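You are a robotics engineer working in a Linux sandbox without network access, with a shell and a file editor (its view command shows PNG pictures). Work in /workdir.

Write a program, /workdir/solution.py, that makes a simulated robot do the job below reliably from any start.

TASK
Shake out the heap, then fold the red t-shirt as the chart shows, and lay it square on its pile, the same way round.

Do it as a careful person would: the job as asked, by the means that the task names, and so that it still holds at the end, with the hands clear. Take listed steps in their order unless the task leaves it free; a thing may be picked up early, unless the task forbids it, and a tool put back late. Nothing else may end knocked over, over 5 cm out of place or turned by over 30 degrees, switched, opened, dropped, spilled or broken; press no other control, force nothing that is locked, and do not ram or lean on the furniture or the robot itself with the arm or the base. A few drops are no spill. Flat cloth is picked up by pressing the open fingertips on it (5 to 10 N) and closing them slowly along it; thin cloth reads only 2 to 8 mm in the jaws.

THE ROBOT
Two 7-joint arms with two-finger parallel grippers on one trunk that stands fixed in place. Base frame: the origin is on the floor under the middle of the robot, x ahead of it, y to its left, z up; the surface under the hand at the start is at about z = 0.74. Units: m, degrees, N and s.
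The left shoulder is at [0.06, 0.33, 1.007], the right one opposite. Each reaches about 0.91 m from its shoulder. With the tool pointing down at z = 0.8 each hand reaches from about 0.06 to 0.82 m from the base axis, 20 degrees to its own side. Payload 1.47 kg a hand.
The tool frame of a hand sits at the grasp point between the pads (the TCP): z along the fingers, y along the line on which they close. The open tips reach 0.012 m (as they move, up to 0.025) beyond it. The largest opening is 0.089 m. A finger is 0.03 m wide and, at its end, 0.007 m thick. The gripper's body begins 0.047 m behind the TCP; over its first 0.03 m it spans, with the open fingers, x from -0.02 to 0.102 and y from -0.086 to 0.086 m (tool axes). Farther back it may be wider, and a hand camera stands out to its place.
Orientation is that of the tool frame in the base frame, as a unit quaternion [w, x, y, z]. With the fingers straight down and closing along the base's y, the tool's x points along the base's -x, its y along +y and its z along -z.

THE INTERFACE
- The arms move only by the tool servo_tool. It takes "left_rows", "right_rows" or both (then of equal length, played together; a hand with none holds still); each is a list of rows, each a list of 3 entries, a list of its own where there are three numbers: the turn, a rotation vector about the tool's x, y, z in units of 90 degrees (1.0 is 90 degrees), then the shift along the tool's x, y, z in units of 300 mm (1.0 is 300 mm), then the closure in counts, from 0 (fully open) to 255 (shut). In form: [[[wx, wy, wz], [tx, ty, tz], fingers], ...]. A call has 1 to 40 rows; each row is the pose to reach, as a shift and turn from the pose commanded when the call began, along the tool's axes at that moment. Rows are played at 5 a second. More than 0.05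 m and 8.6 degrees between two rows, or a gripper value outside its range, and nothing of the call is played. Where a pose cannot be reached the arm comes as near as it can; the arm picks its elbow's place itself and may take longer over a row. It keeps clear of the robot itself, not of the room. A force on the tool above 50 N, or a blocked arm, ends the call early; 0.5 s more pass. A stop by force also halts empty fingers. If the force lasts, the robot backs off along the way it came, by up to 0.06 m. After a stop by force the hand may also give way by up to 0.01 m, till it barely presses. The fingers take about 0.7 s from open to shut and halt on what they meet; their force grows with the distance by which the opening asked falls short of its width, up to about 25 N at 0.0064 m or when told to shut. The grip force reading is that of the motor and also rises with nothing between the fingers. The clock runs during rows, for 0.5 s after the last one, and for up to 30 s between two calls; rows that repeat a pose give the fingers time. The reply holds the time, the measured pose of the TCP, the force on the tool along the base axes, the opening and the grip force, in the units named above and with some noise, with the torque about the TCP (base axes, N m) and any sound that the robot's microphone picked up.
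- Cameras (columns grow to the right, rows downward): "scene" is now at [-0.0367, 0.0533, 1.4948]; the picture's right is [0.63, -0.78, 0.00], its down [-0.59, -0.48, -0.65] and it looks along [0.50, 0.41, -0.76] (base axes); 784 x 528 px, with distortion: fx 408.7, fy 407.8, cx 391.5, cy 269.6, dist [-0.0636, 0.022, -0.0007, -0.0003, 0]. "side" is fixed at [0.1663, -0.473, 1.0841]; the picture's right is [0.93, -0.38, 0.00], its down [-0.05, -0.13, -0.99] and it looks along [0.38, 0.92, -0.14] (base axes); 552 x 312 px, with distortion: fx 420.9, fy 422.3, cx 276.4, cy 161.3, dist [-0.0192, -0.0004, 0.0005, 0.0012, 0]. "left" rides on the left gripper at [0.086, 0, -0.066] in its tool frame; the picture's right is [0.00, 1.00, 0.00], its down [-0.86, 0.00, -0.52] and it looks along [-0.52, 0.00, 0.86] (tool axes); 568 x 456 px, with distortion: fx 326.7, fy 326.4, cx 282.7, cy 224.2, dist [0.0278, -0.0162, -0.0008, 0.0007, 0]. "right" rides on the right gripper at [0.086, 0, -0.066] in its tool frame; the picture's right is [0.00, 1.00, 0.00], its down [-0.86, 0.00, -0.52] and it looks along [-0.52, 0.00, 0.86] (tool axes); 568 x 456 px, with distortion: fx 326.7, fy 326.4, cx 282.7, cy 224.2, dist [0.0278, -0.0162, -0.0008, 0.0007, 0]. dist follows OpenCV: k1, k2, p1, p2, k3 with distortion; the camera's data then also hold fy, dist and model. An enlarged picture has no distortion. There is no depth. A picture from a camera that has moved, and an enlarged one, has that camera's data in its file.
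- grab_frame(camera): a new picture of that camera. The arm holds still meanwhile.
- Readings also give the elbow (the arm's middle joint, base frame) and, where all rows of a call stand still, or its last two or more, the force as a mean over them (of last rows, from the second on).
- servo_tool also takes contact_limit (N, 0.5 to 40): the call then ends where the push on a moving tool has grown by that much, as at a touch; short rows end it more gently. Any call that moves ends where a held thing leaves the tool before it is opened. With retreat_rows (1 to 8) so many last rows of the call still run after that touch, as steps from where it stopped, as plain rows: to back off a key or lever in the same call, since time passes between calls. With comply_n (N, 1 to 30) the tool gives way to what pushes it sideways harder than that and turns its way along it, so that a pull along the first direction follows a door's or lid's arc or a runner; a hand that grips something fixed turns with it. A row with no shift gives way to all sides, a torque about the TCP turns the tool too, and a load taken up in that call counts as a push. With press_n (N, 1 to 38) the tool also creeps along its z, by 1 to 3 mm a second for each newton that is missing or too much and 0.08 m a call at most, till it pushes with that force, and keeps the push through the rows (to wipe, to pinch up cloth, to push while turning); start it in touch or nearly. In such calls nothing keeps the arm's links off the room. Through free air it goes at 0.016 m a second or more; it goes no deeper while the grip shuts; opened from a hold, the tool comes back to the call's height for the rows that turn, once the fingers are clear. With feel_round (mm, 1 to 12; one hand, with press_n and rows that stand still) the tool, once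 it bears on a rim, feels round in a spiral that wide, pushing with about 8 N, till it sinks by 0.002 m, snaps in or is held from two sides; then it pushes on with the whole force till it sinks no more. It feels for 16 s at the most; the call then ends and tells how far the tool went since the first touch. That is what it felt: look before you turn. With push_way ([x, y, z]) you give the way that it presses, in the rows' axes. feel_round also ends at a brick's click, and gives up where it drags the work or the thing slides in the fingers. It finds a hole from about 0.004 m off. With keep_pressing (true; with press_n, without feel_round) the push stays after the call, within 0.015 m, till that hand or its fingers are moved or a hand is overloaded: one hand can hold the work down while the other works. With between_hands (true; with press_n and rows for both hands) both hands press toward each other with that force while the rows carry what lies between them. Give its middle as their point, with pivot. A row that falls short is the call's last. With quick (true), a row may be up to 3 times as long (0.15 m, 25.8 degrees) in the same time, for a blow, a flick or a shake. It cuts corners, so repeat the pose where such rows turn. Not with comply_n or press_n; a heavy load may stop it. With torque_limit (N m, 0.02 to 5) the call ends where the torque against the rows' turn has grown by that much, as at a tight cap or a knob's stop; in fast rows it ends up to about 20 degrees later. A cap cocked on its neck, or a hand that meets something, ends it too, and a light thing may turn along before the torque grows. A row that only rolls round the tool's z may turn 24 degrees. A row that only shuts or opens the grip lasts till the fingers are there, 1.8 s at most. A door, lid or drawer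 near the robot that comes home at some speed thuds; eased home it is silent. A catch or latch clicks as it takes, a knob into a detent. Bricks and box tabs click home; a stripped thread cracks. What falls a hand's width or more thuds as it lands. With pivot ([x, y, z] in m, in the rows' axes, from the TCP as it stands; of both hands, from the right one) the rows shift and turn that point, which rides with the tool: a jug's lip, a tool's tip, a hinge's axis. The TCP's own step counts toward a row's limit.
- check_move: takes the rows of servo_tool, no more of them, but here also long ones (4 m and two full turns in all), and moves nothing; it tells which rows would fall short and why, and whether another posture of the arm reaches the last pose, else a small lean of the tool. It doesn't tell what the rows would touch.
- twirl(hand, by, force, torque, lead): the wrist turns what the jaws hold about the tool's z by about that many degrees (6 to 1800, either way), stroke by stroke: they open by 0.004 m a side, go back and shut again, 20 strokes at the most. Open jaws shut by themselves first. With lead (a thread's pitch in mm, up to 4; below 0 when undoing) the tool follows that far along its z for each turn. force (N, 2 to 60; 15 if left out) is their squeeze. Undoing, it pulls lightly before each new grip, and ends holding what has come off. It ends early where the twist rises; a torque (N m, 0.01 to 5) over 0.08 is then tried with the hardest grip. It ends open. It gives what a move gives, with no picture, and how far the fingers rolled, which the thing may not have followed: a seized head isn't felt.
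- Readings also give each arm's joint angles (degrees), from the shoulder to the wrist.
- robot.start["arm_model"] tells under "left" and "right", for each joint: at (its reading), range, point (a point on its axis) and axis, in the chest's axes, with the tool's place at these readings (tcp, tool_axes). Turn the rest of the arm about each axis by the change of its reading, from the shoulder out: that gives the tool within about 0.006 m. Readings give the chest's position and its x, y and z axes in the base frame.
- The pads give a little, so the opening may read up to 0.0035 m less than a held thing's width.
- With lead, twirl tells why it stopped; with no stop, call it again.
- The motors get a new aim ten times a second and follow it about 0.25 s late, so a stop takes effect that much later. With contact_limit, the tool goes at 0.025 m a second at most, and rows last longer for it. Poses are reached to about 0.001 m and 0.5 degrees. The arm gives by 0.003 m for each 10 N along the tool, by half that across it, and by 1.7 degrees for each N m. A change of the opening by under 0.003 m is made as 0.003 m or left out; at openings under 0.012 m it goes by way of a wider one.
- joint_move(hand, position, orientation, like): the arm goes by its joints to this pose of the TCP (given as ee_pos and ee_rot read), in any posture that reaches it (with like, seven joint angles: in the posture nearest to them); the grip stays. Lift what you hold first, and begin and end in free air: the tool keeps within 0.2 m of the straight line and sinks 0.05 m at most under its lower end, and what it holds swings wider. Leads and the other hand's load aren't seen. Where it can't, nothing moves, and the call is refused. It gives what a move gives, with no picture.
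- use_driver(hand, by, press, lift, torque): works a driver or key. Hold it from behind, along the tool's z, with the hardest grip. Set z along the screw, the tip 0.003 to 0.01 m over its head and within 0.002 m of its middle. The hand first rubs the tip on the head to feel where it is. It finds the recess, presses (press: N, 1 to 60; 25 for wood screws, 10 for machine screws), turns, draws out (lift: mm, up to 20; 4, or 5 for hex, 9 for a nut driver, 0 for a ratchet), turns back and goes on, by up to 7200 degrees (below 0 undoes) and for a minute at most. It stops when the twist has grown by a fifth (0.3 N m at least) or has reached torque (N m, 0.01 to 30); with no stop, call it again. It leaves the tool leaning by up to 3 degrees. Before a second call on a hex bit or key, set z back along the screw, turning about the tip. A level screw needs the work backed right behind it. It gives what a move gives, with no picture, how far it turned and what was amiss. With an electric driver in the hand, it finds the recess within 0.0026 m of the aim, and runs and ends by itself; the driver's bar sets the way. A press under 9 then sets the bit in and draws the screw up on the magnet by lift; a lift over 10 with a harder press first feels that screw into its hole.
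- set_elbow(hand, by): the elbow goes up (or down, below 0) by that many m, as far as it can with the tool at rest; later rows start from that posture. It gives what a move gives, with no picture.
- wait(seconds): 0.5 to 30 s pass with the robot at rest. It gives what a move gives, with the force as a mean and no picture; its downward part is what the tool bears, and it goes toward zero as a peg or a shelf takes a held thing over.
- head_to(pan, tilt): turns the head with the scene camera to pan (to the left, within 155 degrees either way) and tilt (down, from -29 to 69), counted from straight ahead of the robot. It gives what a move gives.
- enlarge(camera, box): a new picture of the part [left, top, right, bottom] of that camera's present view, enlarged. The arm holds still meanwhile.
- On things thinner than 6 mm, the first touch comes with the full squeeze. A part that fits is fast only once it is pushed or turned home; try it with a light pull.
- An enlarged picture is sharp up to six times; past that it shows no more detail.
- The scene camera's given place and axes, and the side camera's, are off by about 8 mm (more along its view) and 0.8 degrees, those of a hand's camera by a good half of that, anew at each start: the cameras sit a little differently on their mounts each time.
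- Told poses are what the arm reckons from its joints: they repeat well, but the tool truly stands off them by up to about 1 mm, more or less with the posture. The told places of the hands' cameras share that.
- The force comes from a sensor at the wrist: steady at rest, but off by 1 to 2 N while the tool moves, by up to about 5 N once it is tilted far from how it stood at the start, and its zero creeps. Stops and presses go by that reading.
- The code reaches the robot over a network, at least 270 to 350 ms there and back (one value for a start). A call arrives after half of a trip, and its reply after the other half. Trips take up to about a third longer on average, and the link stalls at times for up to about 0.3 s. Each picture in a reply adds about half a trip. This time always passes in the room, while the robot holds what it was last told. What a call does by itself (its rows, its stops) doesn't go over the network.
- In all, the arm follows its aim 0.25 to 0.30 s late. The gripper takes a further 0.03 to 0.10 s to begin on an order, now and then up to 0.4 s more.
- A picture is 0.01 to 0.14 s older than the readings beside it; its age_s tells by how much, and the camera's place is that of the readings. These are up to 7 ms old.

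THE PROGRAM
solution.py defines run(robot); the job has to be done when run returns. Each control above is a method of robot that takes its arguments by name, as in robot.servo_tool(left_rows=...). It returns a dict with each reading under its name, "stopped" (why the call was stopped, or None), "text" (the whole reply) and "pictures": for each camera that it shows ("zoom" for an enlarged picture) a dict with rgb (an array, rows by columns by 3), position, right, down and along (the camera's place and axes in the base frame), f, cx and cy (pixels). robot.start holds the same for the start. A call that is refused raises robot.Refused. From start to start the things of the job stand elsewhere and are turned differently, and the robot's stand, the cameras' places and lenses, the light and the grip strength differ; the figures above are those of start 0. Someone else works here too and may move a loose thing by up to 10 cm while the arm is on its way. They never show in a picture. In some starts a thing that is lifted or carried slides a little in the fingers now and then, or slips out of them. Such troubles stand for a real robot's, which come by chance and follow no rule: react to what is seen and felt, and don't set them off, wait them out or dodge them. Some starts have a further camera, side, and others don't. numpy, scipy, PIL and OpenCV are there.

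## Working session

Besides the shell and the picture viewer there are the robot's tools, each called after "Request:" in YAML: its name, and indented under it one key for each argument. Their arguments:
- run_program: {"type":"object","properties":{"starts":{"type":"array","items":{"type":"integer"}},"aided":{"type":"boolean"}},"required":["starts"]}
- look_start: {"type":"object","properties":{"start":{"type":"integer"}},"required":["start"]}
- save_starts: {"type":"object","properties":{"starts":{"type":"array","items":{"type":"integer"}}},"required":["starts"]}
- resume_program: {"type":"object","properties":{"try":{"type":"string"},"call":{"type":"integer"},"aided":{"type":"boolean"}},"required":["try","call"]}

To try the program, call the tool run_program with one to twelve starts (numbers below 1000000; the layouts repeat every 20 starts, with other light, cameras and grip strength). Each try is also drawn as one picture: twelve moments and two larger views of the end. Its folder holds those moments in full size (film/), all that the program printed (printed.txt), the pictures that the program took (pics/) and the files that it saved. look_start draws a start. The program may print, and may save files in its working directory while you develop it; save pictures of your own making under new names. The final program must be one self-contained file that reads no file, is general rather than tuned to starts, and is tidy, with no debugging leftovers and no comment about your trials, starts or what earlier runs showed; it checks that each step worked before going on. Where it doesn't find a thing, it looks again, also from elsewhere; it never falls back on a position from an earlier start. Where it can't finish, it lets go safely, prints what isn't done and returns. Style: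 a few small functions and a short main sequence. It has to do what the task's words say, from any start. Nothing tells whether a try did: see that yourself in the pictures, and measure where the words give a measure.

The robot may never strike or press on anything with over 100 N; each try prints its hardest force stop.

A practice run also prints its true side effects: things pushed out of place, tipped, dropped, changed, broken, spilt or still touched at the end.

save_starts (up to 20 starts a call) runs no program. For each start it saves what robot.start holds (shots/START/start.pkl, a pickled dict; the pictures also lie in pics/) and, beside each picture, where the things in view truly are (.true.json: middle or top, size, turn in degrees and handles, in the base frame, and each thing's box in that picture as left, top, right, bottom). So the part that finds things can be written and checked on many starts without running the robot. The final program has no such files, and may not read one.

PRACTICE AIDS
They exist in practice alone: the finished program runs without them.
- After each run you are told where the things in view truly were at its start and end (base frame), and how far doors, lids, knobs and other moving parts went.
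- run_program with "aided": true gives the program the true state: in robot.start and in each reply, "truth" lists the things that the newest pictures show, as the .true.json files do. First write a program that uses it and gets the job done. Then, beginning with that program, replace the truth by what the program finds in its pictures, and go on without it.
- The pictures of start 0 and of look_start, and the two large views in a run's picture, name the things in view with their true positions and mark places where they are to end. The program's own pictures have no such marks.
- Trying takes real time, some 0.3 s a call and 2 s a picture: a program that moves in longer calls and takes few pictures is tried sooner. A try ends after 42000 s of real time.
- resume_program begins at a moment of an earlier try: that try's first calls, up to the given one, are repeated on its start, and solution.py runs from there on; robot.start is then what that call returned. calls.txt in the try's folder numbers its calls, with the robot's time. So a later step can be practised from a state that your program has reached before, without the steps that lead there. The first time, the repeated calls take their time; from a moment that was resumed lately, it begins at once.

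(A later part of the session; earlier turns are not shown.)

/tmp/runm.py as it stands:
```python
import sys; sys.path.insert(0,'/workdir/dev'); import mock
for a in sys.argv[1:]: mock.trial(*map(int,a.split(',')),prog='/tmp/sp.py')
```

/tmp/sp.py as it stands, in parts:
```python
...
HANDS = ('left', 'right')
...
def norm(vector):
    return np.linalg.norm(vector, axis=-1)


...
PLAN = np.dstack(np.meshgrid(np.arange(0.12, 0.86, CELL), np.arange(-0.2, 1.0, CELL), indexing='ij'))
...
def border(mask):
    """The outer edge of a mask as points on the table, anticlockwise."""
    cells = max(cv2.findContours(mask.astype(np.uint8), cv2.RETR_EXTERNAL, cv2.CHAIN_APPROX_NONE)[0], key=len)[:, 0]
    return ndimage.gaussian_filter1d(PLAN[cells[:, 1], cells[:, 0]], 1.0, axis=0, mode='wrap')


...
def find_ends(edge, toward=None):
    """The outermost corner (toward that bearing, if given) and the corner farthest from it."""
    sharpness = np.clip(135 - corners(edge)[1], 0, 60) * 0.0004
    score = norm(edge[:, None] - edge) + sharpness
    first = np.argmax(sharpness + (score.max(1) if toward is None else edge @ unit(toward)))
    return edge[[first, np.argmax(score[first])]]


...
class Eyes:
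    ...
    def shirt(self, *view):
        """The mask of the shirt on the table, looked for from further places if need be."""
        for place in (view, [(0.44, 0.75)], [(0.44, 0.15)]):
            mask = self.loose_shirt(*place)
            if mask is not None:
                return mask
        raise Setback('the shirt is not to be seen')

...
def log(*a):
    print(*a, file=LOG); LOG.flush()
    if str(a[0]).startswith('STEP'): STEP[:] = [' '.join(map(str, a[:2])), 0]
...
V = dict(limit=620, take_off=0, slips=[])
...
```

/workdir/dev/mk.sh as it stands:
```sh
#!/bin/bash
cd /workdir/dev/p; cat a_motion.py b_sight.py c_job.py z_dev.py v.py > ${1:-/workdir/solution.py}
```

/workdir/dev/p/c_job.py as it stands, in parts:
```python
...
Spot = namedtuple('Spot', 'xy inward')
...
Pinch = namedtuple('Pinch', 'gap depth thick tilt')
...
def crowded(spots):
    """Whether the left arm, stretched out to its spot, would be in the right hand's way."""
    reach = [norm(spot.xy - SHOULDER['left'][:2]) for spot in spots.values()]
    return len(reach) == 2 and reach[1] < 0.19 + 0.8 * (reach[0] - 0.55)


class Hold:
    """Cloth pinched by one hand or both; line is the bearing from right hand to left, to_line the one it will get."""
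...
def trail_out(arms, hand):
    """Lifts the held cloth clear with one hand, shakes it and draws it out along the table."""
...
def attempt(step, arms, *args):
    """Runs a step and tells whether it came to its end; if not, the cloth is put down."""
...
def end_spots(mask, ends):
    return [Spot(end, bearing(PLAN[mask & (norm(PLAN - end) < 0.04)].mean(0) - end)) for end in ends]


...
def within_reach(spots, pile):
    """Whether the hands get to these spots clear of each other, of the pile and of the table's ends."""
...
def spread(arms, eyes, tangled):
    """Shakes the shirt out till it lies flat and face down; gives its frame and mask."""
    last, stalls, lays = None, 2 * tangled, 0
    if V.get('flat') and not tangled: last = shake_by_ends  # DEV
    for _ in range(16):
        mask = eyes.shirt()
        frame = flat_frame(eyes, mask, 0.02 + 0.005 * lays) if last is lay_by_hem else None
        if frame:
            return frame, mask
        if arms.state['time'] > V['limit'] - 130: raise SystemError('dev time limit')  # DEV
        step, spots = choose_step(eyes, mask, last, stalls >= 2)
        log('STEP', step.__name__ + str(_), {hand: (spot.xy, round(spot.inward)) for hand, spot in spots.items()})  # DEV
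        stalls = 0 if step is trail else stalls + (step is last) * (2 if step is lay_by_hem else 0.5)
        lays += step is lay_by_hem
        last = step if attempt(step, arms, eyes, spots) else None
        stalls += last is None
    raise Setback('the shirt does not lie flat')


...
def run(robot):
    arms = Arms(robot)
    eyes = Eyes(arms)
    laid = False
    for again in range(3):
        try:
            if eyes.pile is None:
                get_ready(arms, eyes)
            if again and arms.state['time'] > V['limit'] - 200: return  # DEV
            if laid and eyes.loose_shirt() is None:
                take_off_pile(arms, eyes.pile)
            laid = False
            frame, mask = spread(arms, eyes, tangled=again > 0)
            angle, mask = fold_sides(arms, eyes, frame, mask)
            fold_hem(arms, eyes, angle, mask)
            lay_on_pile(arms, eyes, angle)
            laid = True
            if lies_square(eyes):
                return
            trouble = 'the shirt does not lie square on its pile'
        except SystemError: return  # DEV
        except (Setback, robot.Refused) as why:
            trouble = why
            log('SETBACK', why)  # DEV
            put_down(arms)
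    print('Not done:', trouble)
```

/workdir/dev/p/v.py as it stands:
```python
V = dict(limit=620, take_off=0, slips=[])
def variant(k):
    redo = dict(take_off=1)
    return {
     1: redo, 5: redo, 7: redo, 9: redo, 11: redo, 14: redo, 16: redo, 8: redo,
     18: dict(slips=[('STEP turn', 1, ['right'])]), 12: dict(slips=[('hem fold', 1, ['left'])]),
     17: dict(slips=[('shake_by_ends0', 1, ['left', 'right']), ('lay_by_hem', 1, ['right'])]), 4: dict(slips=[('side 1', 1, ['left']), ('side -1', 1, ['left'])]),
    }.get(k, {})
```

View /workdir/dev/m1.png

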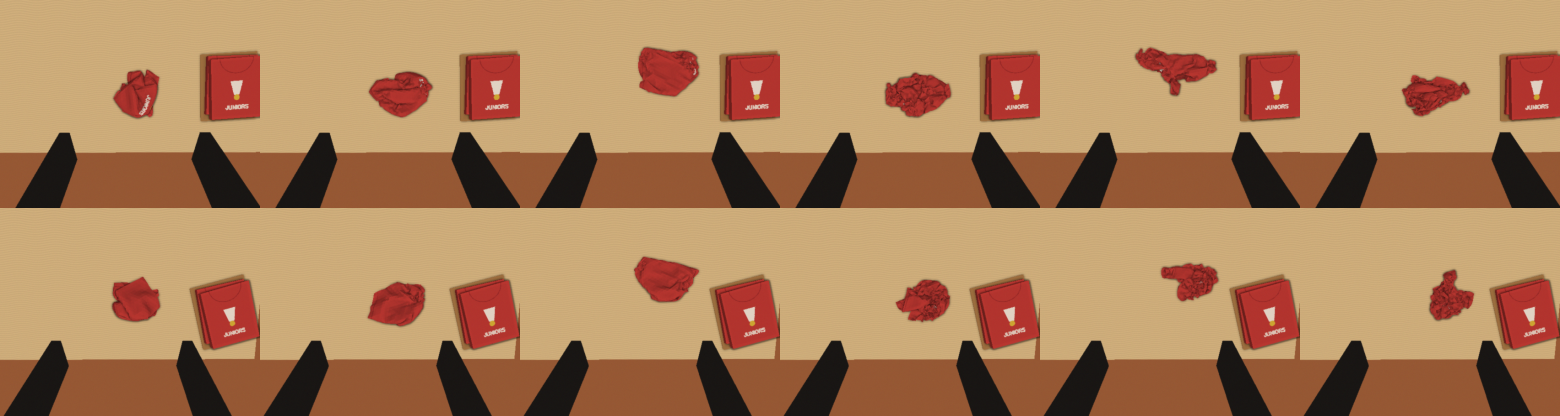

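```bash
cd /workdir; python3 - <<'EOF'
p='dev/p/c_job.py'; s=open(p).read()
def rep(a,b):
    global s
    assert s.count(a)==1,(s.count(a),a); s=s.replace(a,b)
rep("    for _ in range(16):\n        mask = eyes.shirt()","    for _ in range(12):\n        mask = eyes.shirt()")
rep("""            frame, mask = spread(arms, eyes, tangled=again > 0)
""","""            if V.get('tangle'): tangle(arms, eyes); again = 1  # DEV
            frame, mask = spread(arms, eyes, tangled=again > 0)
""")
open(p,'w').write(s)
open('dev/p/z_dev.py','a').write('''def tangle(arms, eyes):
    at = PLAN[eyes.shirt()].mean(0) + V.pop('tangle'); log('STEP tangle')
    Hold(arms, {'left': Spot(at, 90.0)}, Pinch(0.05, 0.025, 0.025, 0)); trail_out(arms, 'left')
''')
open('dev/p/v.py','w').write('''V = dict(limit=640, take_off=0, slips=[])
def variant(k):
    redo = dict(take_off=1)
    return {
     0: redo, 2: redo, 9: redo, 14: redo,
     3: dict(tangle=(0.0, 0.0)), 5: dict(tangle=(0.04, 0.0)), 6: dict(tangle=(-0.03, 0.03)), 7: dict(tangle=(0.0, -0.04)),
     18: dict(slips=[('STEP turn', 1, ['left', 'right'])]), 10: dict(slips=[('lay_by_hem', 1, ['left'])]),
     13: dict(slips=[('turn_round', 1, ['right'])]), 11: dict(slips=[('hem fold', 1, ['left', 'right'])]),
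    }.get(k, {})
''')
EOF
bash dev/mk.sh /tmp/sp.py; cat >> /tmp/sp.py <<'EOF'
def variant(k): return {}
def spread(arms,eyes,tangled):
    mask=eyes.shirt(); e=border(mask); spots=dict(zip(HANDS,end_spots(mask,[e[np.argmin(norm(e-q))] for q in ((0.66,0.76),(0.25,0.46))])))
    log('STEP x',spots,crowded(spots),within_reach(spots,eyes.pile)); attempt(shake_by_ends,arms,eyes,spots)
    mask=eyes.shirt(); attempt(trail,arms,eyes,{'left':end_spots(mask,find_ends(border(mask),168))[0]}); eyes.shirt(); raise SystemError
EOF
timeout 400 python3 -u /tmp/runm.py 0,200,0 | cut -c1-200; grep -v "truth\|PIC" /tmp/m/0_200_0/log.txt | sed -n '/STEP x/,$p' | sed 's/ F\[[^]]*\]//g' | cut -c1-220
```

```text
trial 0 200 0 {'edges_mm': [612.0, 9.0, -342.0, -29.0], 'top': 0.771, 'neck': [-0.427, -0.029], 'chest_z': 0.741, 'maxf': 5, 't': 73, 'busy': 44} real 28
STEP x {'left': Spot(xy=array([0.618, 0.667]), inward=-119.33048477840136), 'right': Spot(xy=array([0.236, 0.464]), inward=-14.525959872798701)} True True
  crowded
  t22.2 r2 n11 {'quick': True} |l [0.609 0.651 0.758] e0 o0.0352 q[-24, 45, -9, 84, 8, 52, -64]
  t23.5 r2 n2  |l [0.609 0.651 0.744] e0 o0.0352 q[-25, 46, -8, 84, 7, 51, -64]
  t24.7 r3 n2  |l [0.609 0.651 0.741] e0 o0.0352 q[-25, 46, -6, 84, 6, 50, -63]
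  t26.4 r4 n4  |l [0.6   0.636 0.74 ] e0 o0.006 q[-26, 43, -4, 89, 4, 48, -61]
  t28.5 r5 n6  |l [0.42  0.684 0.89 ] e1 o0.006 q[-39, 10, -6, 114, 1, 56, -75]
  t32.1 r7 n14 {'quick': True} |r [0.254 0.459 0.767] e0 o0.0352 q[69, 67, 10, 52, 4, 36, -5]
  t33.4 r7 n2  |r [0.254 0.459 0.753] e0 o0.0352 q[69, 69, 10, 52, 5, 35, -5]
  t34.6 r8 n2  |r [0.254 0.459 0.751] e0 o0.0352 q[69, 69, 10, 51, 5, 35, -5]
  t36.3 r8 n4  |r [0.27  0.455 0.747] e0 o0.004 q[68, 70, 10, 50, 6, 35, -7]
  t39.2 r10 n10 {'quick': True} |l [0.448 0.534 1.2  ] e1 o0.006 q[-31, 1, 3, 73, 0, 107, -36] |r [0.391 0.267 1.206] e1 o0.004 q[60, 21, 1, 58, 0, 70, -36]
  t40.2 r11 n1  |l [0.456 0.567 1.201] e1 o0.006 q[-32, 6, 2, 66, 0, 108, -39] |r [0.385 0.232 1.206] e1 o0.004 q[60, 20, 1, 56, 0, 78, -37]
  pull 0.344 0.4
  t41.3 r11 n1  |l [0.46  0.589 1.2  ] e0 o0.006 q[-33, 10, 0, 61, 0, 109, -41] |r [0.38  0.211 1.205] e0 o0.004 q[59, 19, 0, 57, 0, 83, -37]
  pull 0.386 5.1
  t43.9 r12 n9 {'quick': True} |l [0.457 0.573 1.2  ] e0 o0.006 q[-31, 7, 0, 65, 0, 108, -40] |r [0.383 0.227 1.205] e0 o0.004 q[60, 20, 0, 55, 0, 80, -37]
  t47.2 r14 n12 {'quick': True} |l [0.621 0.64  0.771] e1 o0.006 q[-30, 44, 1, 81, -1, 54, -36] |r [0.548 0.295 0.776] e1 o0.004 q[52, 61, 0, 61, 1, 34, -45]
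  t49.7 r16 n8  |l [0.622 0.64  0.875] e0 o0.0502 q[-29, 38, 1, 76, 0, 67, -37] |r [0.54  0.284 0.884] e0 o0.0502 q[52, 49, 0, 64, 0, 43, -45]
  t51.9 r16 n7 {'quick': True} |l [0.43  0.46  1.255] e0 o0.089 q[-28, -27, 1, 101, 12, 84, -26] |r [ 0.4   -0.22   1.071] e1 o0.089 q[36, -24, -14, 121, -6, 83, 4]
  t55.4 r17 n11 {'quick': True} |l [0.33  0.402 0.758] e0 o0.0352 q[-13, -13, -2, 167, -1, 26, -84]
  t56.7 r18 n2  |l [0.33  0.402 0.744] e0 o0.0352 q[-14, -9, -2, 168, -1, 22, -84]
  t57.9 r19 n2  |l [0.33  0.402 0.741] e0 o0.0352 q[-14, -9, -1, 168, 0, 21, -84]
  t59.6 r20 n4  |l [0.346 0.408 0.74 ] e0 o0.006 q[-14, -5, -1, 164, 0, 21, -85]
  t68.3 r26 n39 {'quick': True} |l [0.46  0.321 0.771] e1 o0.006 q[-14, 6, 15, 143, -3, 31, 2]
  t70.7 r28 n8  |l [0.46  0.32  0.874] e1 o0.0502 q[-8, -8, 9, 138, 2, 50, -1]
  t72.8 r28 n6 {'quick': True} |l [0.43  0.46  1.255] e0 o0.089 q[-12, -28, -8, 101, 5, 83, -20] |r [ 0.4  -0.22  1.07] e0 o0.089 q[35, -24, -13, 121, -6, 83, 3]
```

```bash
cd /workdir; bash dev/mk.sh; python3 -c "import ast;ast.parse(open('solution.py').read())"
```

```text
(no output)
```

Request:
run_program:
  starts: [100,102,103,105,106,107,109,110,111,113,114,118]
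  aided: true

```text
start 100: the program ran to its end; ended at 638 s after 301 calls; force stops 0; side effects: none; picture: runs/017_start100/film.png
truly, at the start (base frame, m): red t-shirt middle [0.443, 0.434, 0.772], its own corners (two of the hem, then the upper outer ends) [[0.364, 0.43, 0.741], [0.436, 0.439, 0.741], [0.492, 0.336, 0.741], [0.388, 0.511, 0.741]], the middle of its top edge [0.527, 0.412, 0.745], 20% lying open; folded red t-shirt middle [0.465, 0.06, 0.779], turned -86.0 degrees; folded red t-shirt middle [0.477, 0.067, 0.758], turned -89.0 degrees; shirt board middle [0.47, 0.065, 0.746], turned -87.0 degrees
truly, at the end (base frame, m): red t-shirt middle [0.476, 0.059, 0.804], its own corners (two of the hem, then the upper outer ends) [[0.536, 0.116, 0.793], [0.564, 0.021, 0.796], [0.524, 0.068, 0.793], [0.531, 0.066, 0.816]], the middle of its top edge [0.6, 0.063, 0.791], 29% lying open; folded red t-shirt middle [0.483, 0.053, 0.779], turned -91.0 degrees; folded red t-shirt middle [0.493, 0.052, 0.758], turned -94.0 degrees; shirt board middle [0.478, 0.067, 0.746], turned -89.0 degrees

start 102: the program ran to its end; ended at 554 s after 243 calls; force stops 0; side effects: none; picture: runs/017_start102/film.png
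truly, at the start (base frame, m): red t-shirt middle [0.443, 0.434, 0.772], its own corners (two of the hem, then the upper outer ends) [[0.364, 0.43, 0.741], [0.436, 0.439, 0.741], [0.492, 0.336, 0.741], [0.388, 0.511, 0.741]], the middle of its top edge [0.527, 0.412, 0.745], 20% lying open; folded red t-shirt middle [0.457, 0.074, 0.779], turned -86.0 degrees; folded red t-shirt middle [0.469, 0.08, 0.758], turned -89.0 degrees; shirt board middle [0.461, 0.079, 0.746], turned -88.0 degrees
truly, at the end (base frame, m): red t-shirt middle [0.509, 0.518, 0.748], its own corners (two of the hem, then the upper outer ends) [[0.334, 0.712, 0.742], [0.286, 0.387, 0.742], [0.539, 0.29, 0.747], [0.627, 0.72, 0.776]], the middle of its top edge [0.636, 0.499, 0.743], 76% lying open; folded red t-shirt middle [0.457, 0.074, 0.779], turned -86.0 degrees; folded red t-shirt middle [0.469, 0.08, 0.758], turned -89.0 degrees

start 103: the program ran to its end; ended at 489 s after 217 calls; force stops 0; side effects: none; picture: runs/017_start103/film.png
truly, at the start (base frame, m): red t-shirt middle [0.437, 0.416, 0.772], its own corners (two of the hem, then the upper outer ends) [[0.516, 0.42, 0.741], [0.444, 0.411, 0.741], [0.388, 0.514, 0.741], [0.492, 0.339, 0.741]], the middle of its top edge [0.353, 0.438, 0.745], 20% lying open; folded red t-shirt middle [0.352, 0.03, 0.779], turned -89.0 degrees; folded red t-shirt middle [0.362, 0.034, 0.758], turned -92.0 degrees; shirt board middle [0.358, 0.035, 0.746], turned -90.0 degrees
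truly, at the end (base frame, m): red t-shirt middle [0.351, 0.028, 0.804], its own corners (two of the hem, then the upper outer ends) [[0.432, 0.054, 0.803], [0.43, -0.001, 0.805], [0.401, 0.05, 0.805], [0.401, 0.055, 0.809]], the middle of its top edge [0.472, 0.019, 0.786], 29% lying open; folded red t-shirt middle [0.352, 0.03, 0.779], turned -89.0 degrees; folded red t-shirt middle [0.362, 0.034, 0.758], turned -92.0 degrees; shirt board middle [0.358, 0.035, 0.746], turned -90.0 degrees

start 105: the program ran to its end; ended at 538 s after 235 calls; force stops 0; side effects: none; picture: runs/017_start105/film.png
truly, at the start (base frame, m): red t-shirt middle [0.443, 0.434, 0.772], its own corners (two of the hem, then the upper outer ends) [[0.364, 0.43, 0.741], [0.436, 0.439, 0.741], [0.492, 0.336, 0.741], [0.388, 0.511, 0.741]], the middle of its top edge [0.527, 0.412, 0.745], 20% lying open; folded red t-shirt middle [0.455, 0.039, 0.779], turned -94.0 degrees; folded red t-shirt middle [0.465, 0.039, 0.758], turned -97.0 degrees; shirt board middle [0.46, 0.044, 0.746], turned -95.0 degrees
truly, at the end (base frame, m): red t-shirt middle [0.51, 0.467, 0.751], its own corners (two of the hem, then the upper outer ends) [[0.465, 0.646, 0.742], [0.584, 0.685, 0.752], [0.43, 0.412, 0.748], [0.383, 0.33, 0.749]], the middle of its top edge [0.534, 0.295, 0.78], 50% lying open; folded red t-shirt middle [0.455, 0.039, 0.779], turned -94.0 degrees; folded red t-shirt middle [0.465, 0.039, 0.758], turned -97.0 degrees; shirt board middle [0.46, 0.044, 0.746], turned -95.0 degrees

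start 106: the program ran to its end; ended at 485 s after 210 calls; force stops 0; side effects: none; picture: runs/017_start106/film.png
truly, at the start (base frame, m): red t-shirt middle [0.437, 0.416, 0.772], its own corners (two of the hem, then the upper outer ends) [[0.516, 0.42, 0.741], [0.444, 0.411, 0.741], [0.388, 0.514, 0.741], [0.492, 0.339, 0.741]], the middle of its top edge [0.353, 0.438, 0.745], 20% lying open; folded red t-shirt middle [0.403, 0.077, 0.779], turned -106.0 degrees; folded red t-shirt middle [0.413, 0.078, 0.758], turned -108.0 degrees; shirt board middle [0.41, 0.08, 0.746], turned -107.0 degrees
truly, at the end (base frame, m): red t-shirt middle [0.401, 0.072, 0.803], its own corners (two of the hem, then the upper outer ends) [[0.494, 0.092, 0.794], [0.467, 0.004, 0.798], [0.454, 0.06, 0.794], [0.424, 0.027, 0.809]], the middle of its top edge [0.517, 0.052, 0.788], 28% lying open; folded red t-shirt middle [0.403, 0.077, 0.779], turned -106.0 degrees; folded red t-shirt middle [0.413, 0.078, 0.758], turned -108.0 degrees

start 107: the program ran to its end; ended at 368 s after 167 calls; force stops 0; side effects: none; picture: runs/017_start107/film.png
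truly, at the start (base frame, m): red t-shirt middle [0.443, 0.434, 0.772], its own corners (two of the hem, then the upper outer ends) [[0.364, 0.43, 0.741], [0.436, 0.439, 0.741], [0.492, 0.336, 0.741], [0.388, 0.511, 0.741]], the middle of its top edge [0.527, 0.412, 0.745], 20% lying open; folded red t-shirt middle [0.456, 0.071, 0.779], turned -63.0 degrees; folded red t-shirt middle [0.463, 0.076, 0.758], turned -66.0 degrees; shirt board middle [0.458, 0.078, 0.746], turned -65.0 degrees
truly, at the end (base frame, m): red t-shirt middle [0.454, 0.074, 0.803], its own corners (two of the hem, then the upper outer ends) [[0.506, 0.148, 0.793], [0.536, 0.07, 0.794], [0.479, 0.117, 0.801], [0.522, 0.08, 0.813]], the middle of its top edge [0.56, 0.139, 0.782], 29% lying open; folded red t-shirt middle [0.456, 0.071, 0.779], turned -63.0 degrees; folded red t-shirt middle [0.463, 0.076, 0.758], turned -66.0 degrees

start 109: the program ran to its end; ended at 532 s after 236 calls; force stops 0; side effects: none; picture: runs/017_start109/film.png
truly, at the start (base frame, m): red t-shirt middle [0.443, 0.434, 0.772], its own corners (two of the hem, then the upper outer ends) [[0.364, 0.43, 0.741], [0.436, 0.439, 0.741], [0.492, 0.336, 0.741], [0.388, 0.511, 0.741]], the middle of its top edge [0.527, 0.412, 0.745], 20% lying open; folded red t-shirt middle [0.391, 0.067, 0.779], turned -83.0 degrees; folded red t-shirt middle [0.402, 0.077, 0.758], turned -85.0 degrees; shirt board middle [0.395, 0.072, 0.746], turned -84.0 degrees
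truly, at the end (base frame, m): red t-shirt middle [0.541, 0.521, 0.747], its own corners (two of the hem, then the upper outer ends) [[0.398, 0.731, 0.742], [0.319, 0.412, 0.742], [0.532, 0.272, 0.762], [0.616, 0.735, 0.753]], the middle of its top edge [0.668, 0.489, 0.742], 73% lying open; folded red t-shirt middle [0.391, 0.067, 0.779], turned -83.0 degrees; folded red t-shirt middle [0.402, 0.077, 0.758], turned -85.0 degrees; shirt board middle [0.395, 0.072, 0.746], turned -84.0 degrees

start 110: the program ran to its end; ended at 520 s after 233 calls; force stops 0; side effects: none; picture: runs/017_start110/film.png
truly, at the start (base frame, m): red t-shirt middle [0.437, 0.416, 0.772], its own corners (two of the hem, then the upper outer ends) [[0.516, 0.421, 0.741], [0.444, 0.412, 0.741], [0.387, 0.514, 0.741], [0.492, 0.339, 0.741]], the middle of its top edge [0.353, 0.438, 0.745], 20% lying open; folded red t-shirt middle [0.474, 0.077, 0.779], turned -92.0 degrees; folded red t-shirt middle [0.484, 0.077, 0.758], turned -95.0 degrees; shirt board middle [0.48, 0.081, 0.746], turned -94.0 degrees
truly, at the end (base frame, m): red t-shirt middle [0.505, 0.5, 0.746], its own corners (two of the hem, then the upper outer ends) [[0.33, 0.687, 0.742], [0.3, 0.365, 0.742], [0.536, 0.286, 0.756], [0.628, 0.714, 0.749]], the middle of its top edge [0.508, 0.498, 0.746], 71% lying open; folded red t-shirt middle [0.474, 0.077, 0.779], turned -92.0 degrees; folded red t-shirt middle [0.484, 0.077, 0.758], turned -95.0 degrees

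start 111: the program ran to its end; ended at 521 s after 238 calls; force stops 0; side effects: none; picture: runs/017_start111/film.png
truly, at the start (base frame, m): red t-shirt middle [0.443, 0.434, 0.772], its own corners (two of the hem, then the upper outer ends) [[0.364, 0.43, 0.741], [0.436, 0.439, 0.741], [0.492, 0.336, 0.741], [0.388, 0.511, 0.741]], the middle of its top edge [0.527, 0.412, 0.745], 20% lying open; folded red t-shirt middle [0.381, 0.058, 0.779], turned -99.0 degrees; folded red t-shirt middle [0.39, 0.055, 0.758], turned -102.0 degrees; shirt board middle [0.386, 0.062, 0.746], turned -101.0 degrees
truly, at the end (base frame, m): red t-shirt middle [0.361, 0.068, 0.804], its own corners (two of the hem, then the upper outer ends) [[0.447, 0.169, 0.776], [0.422, 0.012, 0.794], [0.405, 0.067, 0.795], [0.418, 0.057, 0.811]], the middle of its top edge [0.491, 0.042, 0.791], 31% lying open; folded red t-shirt middle [0.38, 0.058, 0.779], turned -99.0 degrees; folded red t-shirt middle [0.39, 0.055, 0.758], turned -102.0 degrees; shirt board middle [0.386, 0.062, 0.746], turned -101.0 degrees

start 113: the program ran to its end; ended at 344 s after 162 calls; force stops 0; side effects: none; picture: runs/017_start113/film.png
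truly, at the start (base frame, m): red t-shirt middle [0.437, 0.416, 0.772], its own corners (two of the hem, then the upper outer ends) [[0.516, 0.42, 0.741], [0.444, 0.411, 0.741], [0.388, 0.514, 0.741], [0.492, 0.339, 0.741]], the middle of its top edge [0.353, 0.438, 0.745], 20% lying open; folded red t-shirt middle [0.464, 0.084, 0.779], turned -80.0 degrees; folded red t-shirt middle [0.475, 0.095, 0.758], turned -83.0 degrees; shirt board middle [0.468, 0.089, 0.746], turned -82.0 degrees
truly, at the end (base frame, m): red t-shirt middle [0.458, 0.084, 0.803], its own corners (two of the hem, then the upper outer ends) [[0.539, 0.137, 0.798], [0.546, 0.028, 0.799], [0.5, 0.108, 0.801], [0.488, 0.083, 0.807]], the middle of its top edge [0.572, 0.102, 0.791], 30% lying open; folded red t-shirt middle [0.464, 0.084, 0.779], turned -80.0 degrees; folded red t-shirt middle [0.475, 0.095, 0.758], turned -83.0 degrees

start 114: the program ran to its end; ended at 615 s after 287 calls; force stops 0; side effects: none; picture: runs/017_start114/film.png
truly, at the start (base frame, m): red t-shirt middle [0.443, 0.434, 0.772], its own corners (two of the hem, then the upper outer ends) [[0.364, 0.43, 0.741], [0.436, 0.439, 0.741], [0.492, 0.336, 0.741], [0.388, 0.511, 0.741]], the middle of its top edge [0.527, 0.412, 0.745], 20% lying open; folded red t-shirt middle [0.419, 0.039, 0.779], turned -87.0 degrees; folded red t-shirt middle [0.43, 0.044, 0.758], turned -90.0 degrees; shirt board middle [0.424, 0.044, 0.746], turned -88.0 degrees
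truly, at the end (base frame, m): red t-shirt middle [0.412, 0.041, 0.804], its own corners (two of the hem, then the upper outer ends) [[0.448, 0.086, 0.791], [0.486, -0.001, 0.797], [0.456, 0.07, 0.801], [0.485, 0.027, 0.801]], the middle of its top edge [0.543, 0.046, 0.783], 30% lying open; folded red t-shirt middle [0.419, 0.039, 0.779], turned -87.0 degrees; folded red t-shirt middle [0.43, 0.044, 0.758], turned -90.0 degrees; shirt board middle [0.424, 0.044, 0.746], turned -88.0 degrees

start 118: the program ran to its end; ended at 510 s after 237 calls; force stops 0; side effects: none; picture: runs/017_start118/film.png
truly, at the start (base frame, m): red t-shirt middle [0.443, 0.434, 0.772], its own corners (two of the hem, then the upper outer ends) [[0.364, 0.43, 0.741], [0.436, 0.439, 0.741], [0.492, 0.336, 0.741], [0.388, 0.511, 0.741]], the middle of its top edge [0.527, 0.412, 0.745], 20% lying open; folded red t-shirt middle [0.426, 0.069, 0.779], turned -77.0 degrees; folded red t-shirt middle [0.437, 0.081, 0.758], turned -80.0 degrees; shirt board middle [0.43, 0.074, 0.746], turned -78.0 degrees
truly, at the end (base frame, m): red t-shirt middle [0.448, 0.433, 0.749], its own corners (two of the hem, then the upper outer ends) [[0.663, 0.395, 0.747], [0.649, 0.368, 0.758], [0.338, 0.462, 0.779], [0.332, 0.448, 0.75]], the middle of its top edge [0.255, 0.479, 0.742], 50% lying open; folded red t-shirt middle [0.417, 0.077, 0.779], turned -82.0 degrees; folded red t-shirt middle [0.434, 0.081, 0.758], turned -86.0 degrees
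```

```bash
cd /workdir; ls runs | tail -30; wc -l dev/p/*.py; cat dev/sm.sh; cat dev/mk.sh
```

```text
015_start68
015_start70
015_start73
015_start75
015_start78
015_start79
016_start81
016_start84
016_start85
016_start87
016_start88
016_start89
016_start91
016_start92
016_start94
016_start96
016_start97
016_start98
017_start100
017_start102
017_start103
017_start105
017_start106
017_start107
017_start109
017_start110
017_start111
017_start113
017_start114
017_start118
  175 dev/p/a_motion.py
  252 dev/p/b_sight.py
  529 dev/p/c_job.py
    9 dev/p/v.py
   62 dev/p/x.py
   33 dev/p/z_dev.py
 1060 total
#!/bin/bash
# summary of steps: sm.sh run [starts]
r=$1; shift; ds="$@"; [ -z "$ds" ] && ds=$(ls -d runs/${r}_start* | sed 's/.*start//' | sort -n)
for s in $ds; do f=runs/${r}_start$s/log.txt; echo "== $s: $(grep -m1 ^VARIANT $f | tr -d "'" | cut -c9-130)"
awk '/^  t[0-9]/{t=$1} /^STEP/{printf "%s%s@%s ", $2, ($2=="side"?$3:""), t} /^place/{printf "[lay %s %s %s] ", $(NF-4), $(NF-2), $NF} /MISSED|TEST SLIP|put_down failed/{printf "<%s %s %s> ", $1,$2,$3} /^    STOP/{printf "<STOP> "} /^    ASTRAY/{printf "<ASTRAY> "} /^SETBACK/{printf "<SETBACK> "} /hem misfit/{printf "h%s ", $3} END{print t}' $f; done
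#!/bin/bash
cd /workdir/dev/p; cat a_motion.py b_sight.py c_job.py z_dev.py v.py > ${1:-/workdir/solution.py}
```

```bash
cd /workdir; cat dev/p/a_motion.py
```

```text
"""Shake out a heaped t-shirt, fold it as the chart shows and lay it on its pile."""
from collections import namedtuple

import cv2
import numpy as np
from scipy import ndimage, optimize
from scipy.spatial.transform import Rotation, Slerp

HANDS = ('left', 'right')
SIGN = {'left': 1, 'right': -1}
SHOULDER = {'left': np.array([0.06, 0.33, 1.007]), 'right': np.array([0.06, -0.33, 1.007])}
TABLE = 0.74
DOWN = Rotation.from_euler('x', 180, degrees=True)
WRIST, WRIST_REACH = 0.26, (0.24, 0.69)
GRIP_COUNTS = [255, 210, 170, 130, 80, 0]
GRIP_GAP = [0.0, 0.0155, 0.0296, 0.0435, 0.061, 0.089]
GRIP_TIP = [0.0245, 0.0253, 0.0249, 0.0237, 0.0208, 0.0122]

Pose = namedtuple('Pose', 'tip rot gap')


class Setback(Exception):
    """A step did not go as planned."""


def unit(angle):
    return np.array([np.cos(np.radians(angle)), np.sin(np.radians(angle))])


def bearing(vector):
    return float(np.degrees(np.arctan2(vector[1], vector[0])))


def wrap(angle, period=360):
    return (angle + period / 2) % period - period / 2


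def norm(vector):
    return np.linalg.norm(vector, axis=-1)


def leaning(toward, angle):
    """The turn that swings downward fingers by angle toward that bearing."""
    return Rotation.from_rotvec(np.r_[unit(toward - 90), 0] * angle, degrees=True)


def radial(hand, xy):
    return bearing(xy[:2] - SHOULDER[hand][:2])


def lean_needed(hand, tip, rot=DOWN):
    """How far the fingers must lean away from the shoulder (or toward it, below 0) for the wrist to reach."""
    leans = np.array(sorted(range(-30, 76), key=abs))
    wrists = tip - leaning(radial(hand, tip), leans[:, None]).apply(rot.apply([0, 0, WRIST]))
    reach = norm(wrists - SHOULDER[hand])
    return leans[np.argmin(np.abs(reach - np.clip(reach, *WRIST_REACH)))]


def clear_of_left_arm(tip, rot):
    """Leans the right hand so that its wrist keeps off the left arm's foot."""
    to_foot = SHOULDER['left'] - tip + rot.apply([0, 0, WRIST])
    room = norm([*to_foot[:2], min(to_foot[2] + 0.2, 0)])
    return leaning(bearing(to_foot), np.degrees(max(0.215 - room, 0) / WRIST)) * rot


def pose(hand, xy, height, heading, gap=0.0, toward=0.0, lean=0.0):
    """Fingertips at height over the table, the camera's side at heading, leaning as asked and as reach needs."""
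    tip = np.r_[xy, TABLE + height]
    rot = leaning(toward, lean) * Rotation.from_euler('z', heading, degrees=True) * DOWN
    rot = leaning(radial(hand, tip), lean_needed(hand, tip, rot)) * rot
    if hand == 'right':
        rot = clear_of_left_arm(tip, rot)
    across, along = np.abs(rot.as_matrix()[2, :2])
    return Pose(tip + [0, 0, 0.011 * across + (gap / 2 + 0.007) * along], rot, gap)


def above(hand, x, y, height, gap=0.0, lean=0.0):
    """An easy pose for the arm over that point, leaning to the left if asked."""
    xy = np.array([x, y])
    return pose(hand, xy, height, radial(hand, xy), gap, 90, lean)


def tcp(p):
    return p.tip - p.rot.apply([0, 0, np.interp(p.gap, GRIP_GAP, GRIP_TIP)])


def shifted(p, by, gap=None):
    return Pose(p.tip + by, p.rot, p.gap if gap is None else gap)


class Arms:
    """Plays paths given in the base frame and keeps track of the commanded poses."""

    def __init__(self, robot):
        self.robot, self.state = robot, robot.start
        self.at = {hand: Pose(None, None, GRIP_GAP[-1]) for hand in HANDS}
        self.resync(HANDS)

    def measured(self, hand):
        rot, gap = Rotation.from_quat(np.roll(self.state[hand + '_ee_rot'], -1)), self.at[hand].gap
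        return Pose(self.state[hand + '_ee_pos'] + rot.apply([0, 0, np.interp(gap, GRIP_GAP, GRIP_TIP)]), rot, gap)

    def resync(self, hands):
        self.at.update({hand: self.measured(hand) for hand in hands})

    def force(self, hand):
        return np.array(self.state[hand + '_ft_force'])

    def holds(self, hand):
        return self.at[hand].gap == 0 and 0.0004 < self.state[hand + '_opening'] < 0.028

    def jump(self, hand, goal):
        """Goes to the goal by the joints, ending with the elbow up."""
        self.state = self.robot.joint_move(hand=hand, position=tcp(goal).tolist(), orientation=np.roll(goal.rot.as_quat(), 1).tolist(),
                                           like=[-20 * SIGN[hand], -20, 0, 100, 0, 80, 0])
        self.resync([hand])
        log('  jump', hand, self.state['time'], np.round(self.state[hand + '_joint angles']))  # DEV

    def raise_elbows(self):
        for hand in HANDS:
            if abs(self.state[hand + '_joint angles'][2]) > 30:
                try:
                    self.jump(hand, self.at[hand])
                except self.robot.Refused as why:
                    log('  jump refused', str(why)[:200])  # DEV
                    pass

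    def steps(self, legs, speed):
        """Cuts legs ({hand: Pose}, optionally with 'speed' or 'rows') into rows of 0.2 s."""
        now = {hand: self.at[hand] for hand in HANDS if any(hand in leg for leg in legs)}
        path = []
        for leg in legs:
            goal = {hand: leg.get(hand, now[hand]) for hand in now}
            length = max(max(norm(tcp(goal[h]) - tcp(now[h])), 0.34 * (goal[h].rot * now[h].rot.inv()).magnitude())
                         for h in now)
            count = max(leg.get('rows', 1), int(np.ceil(5 * length / leg.get('speed', speed))))
            turns = {h: Slerp([0, 1], Rotation.concatenate([now[h].rot, goal[h].rot])) for h in now}
            path += [{h: Pose(now[h].tip * (1 - t) + goal[h].tip * t, turns[h](t), now[h].gap * (1 - t) + goal[h].gap * t)
                      for h in now} for t in np.arange(1, count + 1) / count]
            now = goal
        return path

    def move(self, *legs, speed=0.22):
        path = self.steps(legs, speed)
        for first in range(0, len(path), 40):
            self.play(path[first:first + 40])

    def play(self, path):
        call = {}
        for hand in path[0]:
            poses = [self.at[hand]] + [step[hand] for step in path]
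            back = poses[0].rot.inv()
            call[hand + '_rows'] = [[((back * p.rot).as_rotvec(degrees=True) / 90).tolist(),
                                     (back.apply(tcp(p) - tcp(poses[0])) / 0.3).tolist(),
                                     round(float(np.interp(p.gap, GRIP_GAP, GRIP_COUNTS)))] for p in poses[1:]]
            if any(norm(tcp(a) - tcp(b)) > 0.0495 or (a.rot * b.rot.inv()).magnitude() > 0.148 for a, b in zip(poses, poses[1:])):
                call['quick'] = True
        self.state = self.robot.servo_tool(**call)
        self.at.update(path[-1])
        astray = max(norm(self.measured(hand).tip - self.at[hand].tip) for hand in path[0]) > 0.025
        note(self, path, call, astray)  # DEV
        self.resync([hand for hand in path[0] if self.state['stopped'] or astray or self.at[hand].tip[2] > TABLE + 0.1])
        if self.state['stopped'] or astray:
            raise Setback(self.state['stopped'] or 'a move fell short')

    def feel_down(self, poses):
        """Lowers the hands from these poses in small steps till each bears on something; gives poses that press with about 8 N."""
        free = {hand: self.force(hand)[2] for hand in poses}
        for _ in range(16):
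            self.move({**poses, 'rows': 2})
            push = {hand: self.force(hand)[2] - free[hand] for hand in poses}
            poses = {hand: shifted(p, [0, 0, np.clip((push[hand] - 8) / 3000, -0.0025, 0.006)]) for hand, p in poses.items()}
            if min(push.values()) > 1.5:
                return poses
        raise Setback('nothing is felt under the fingers')
```

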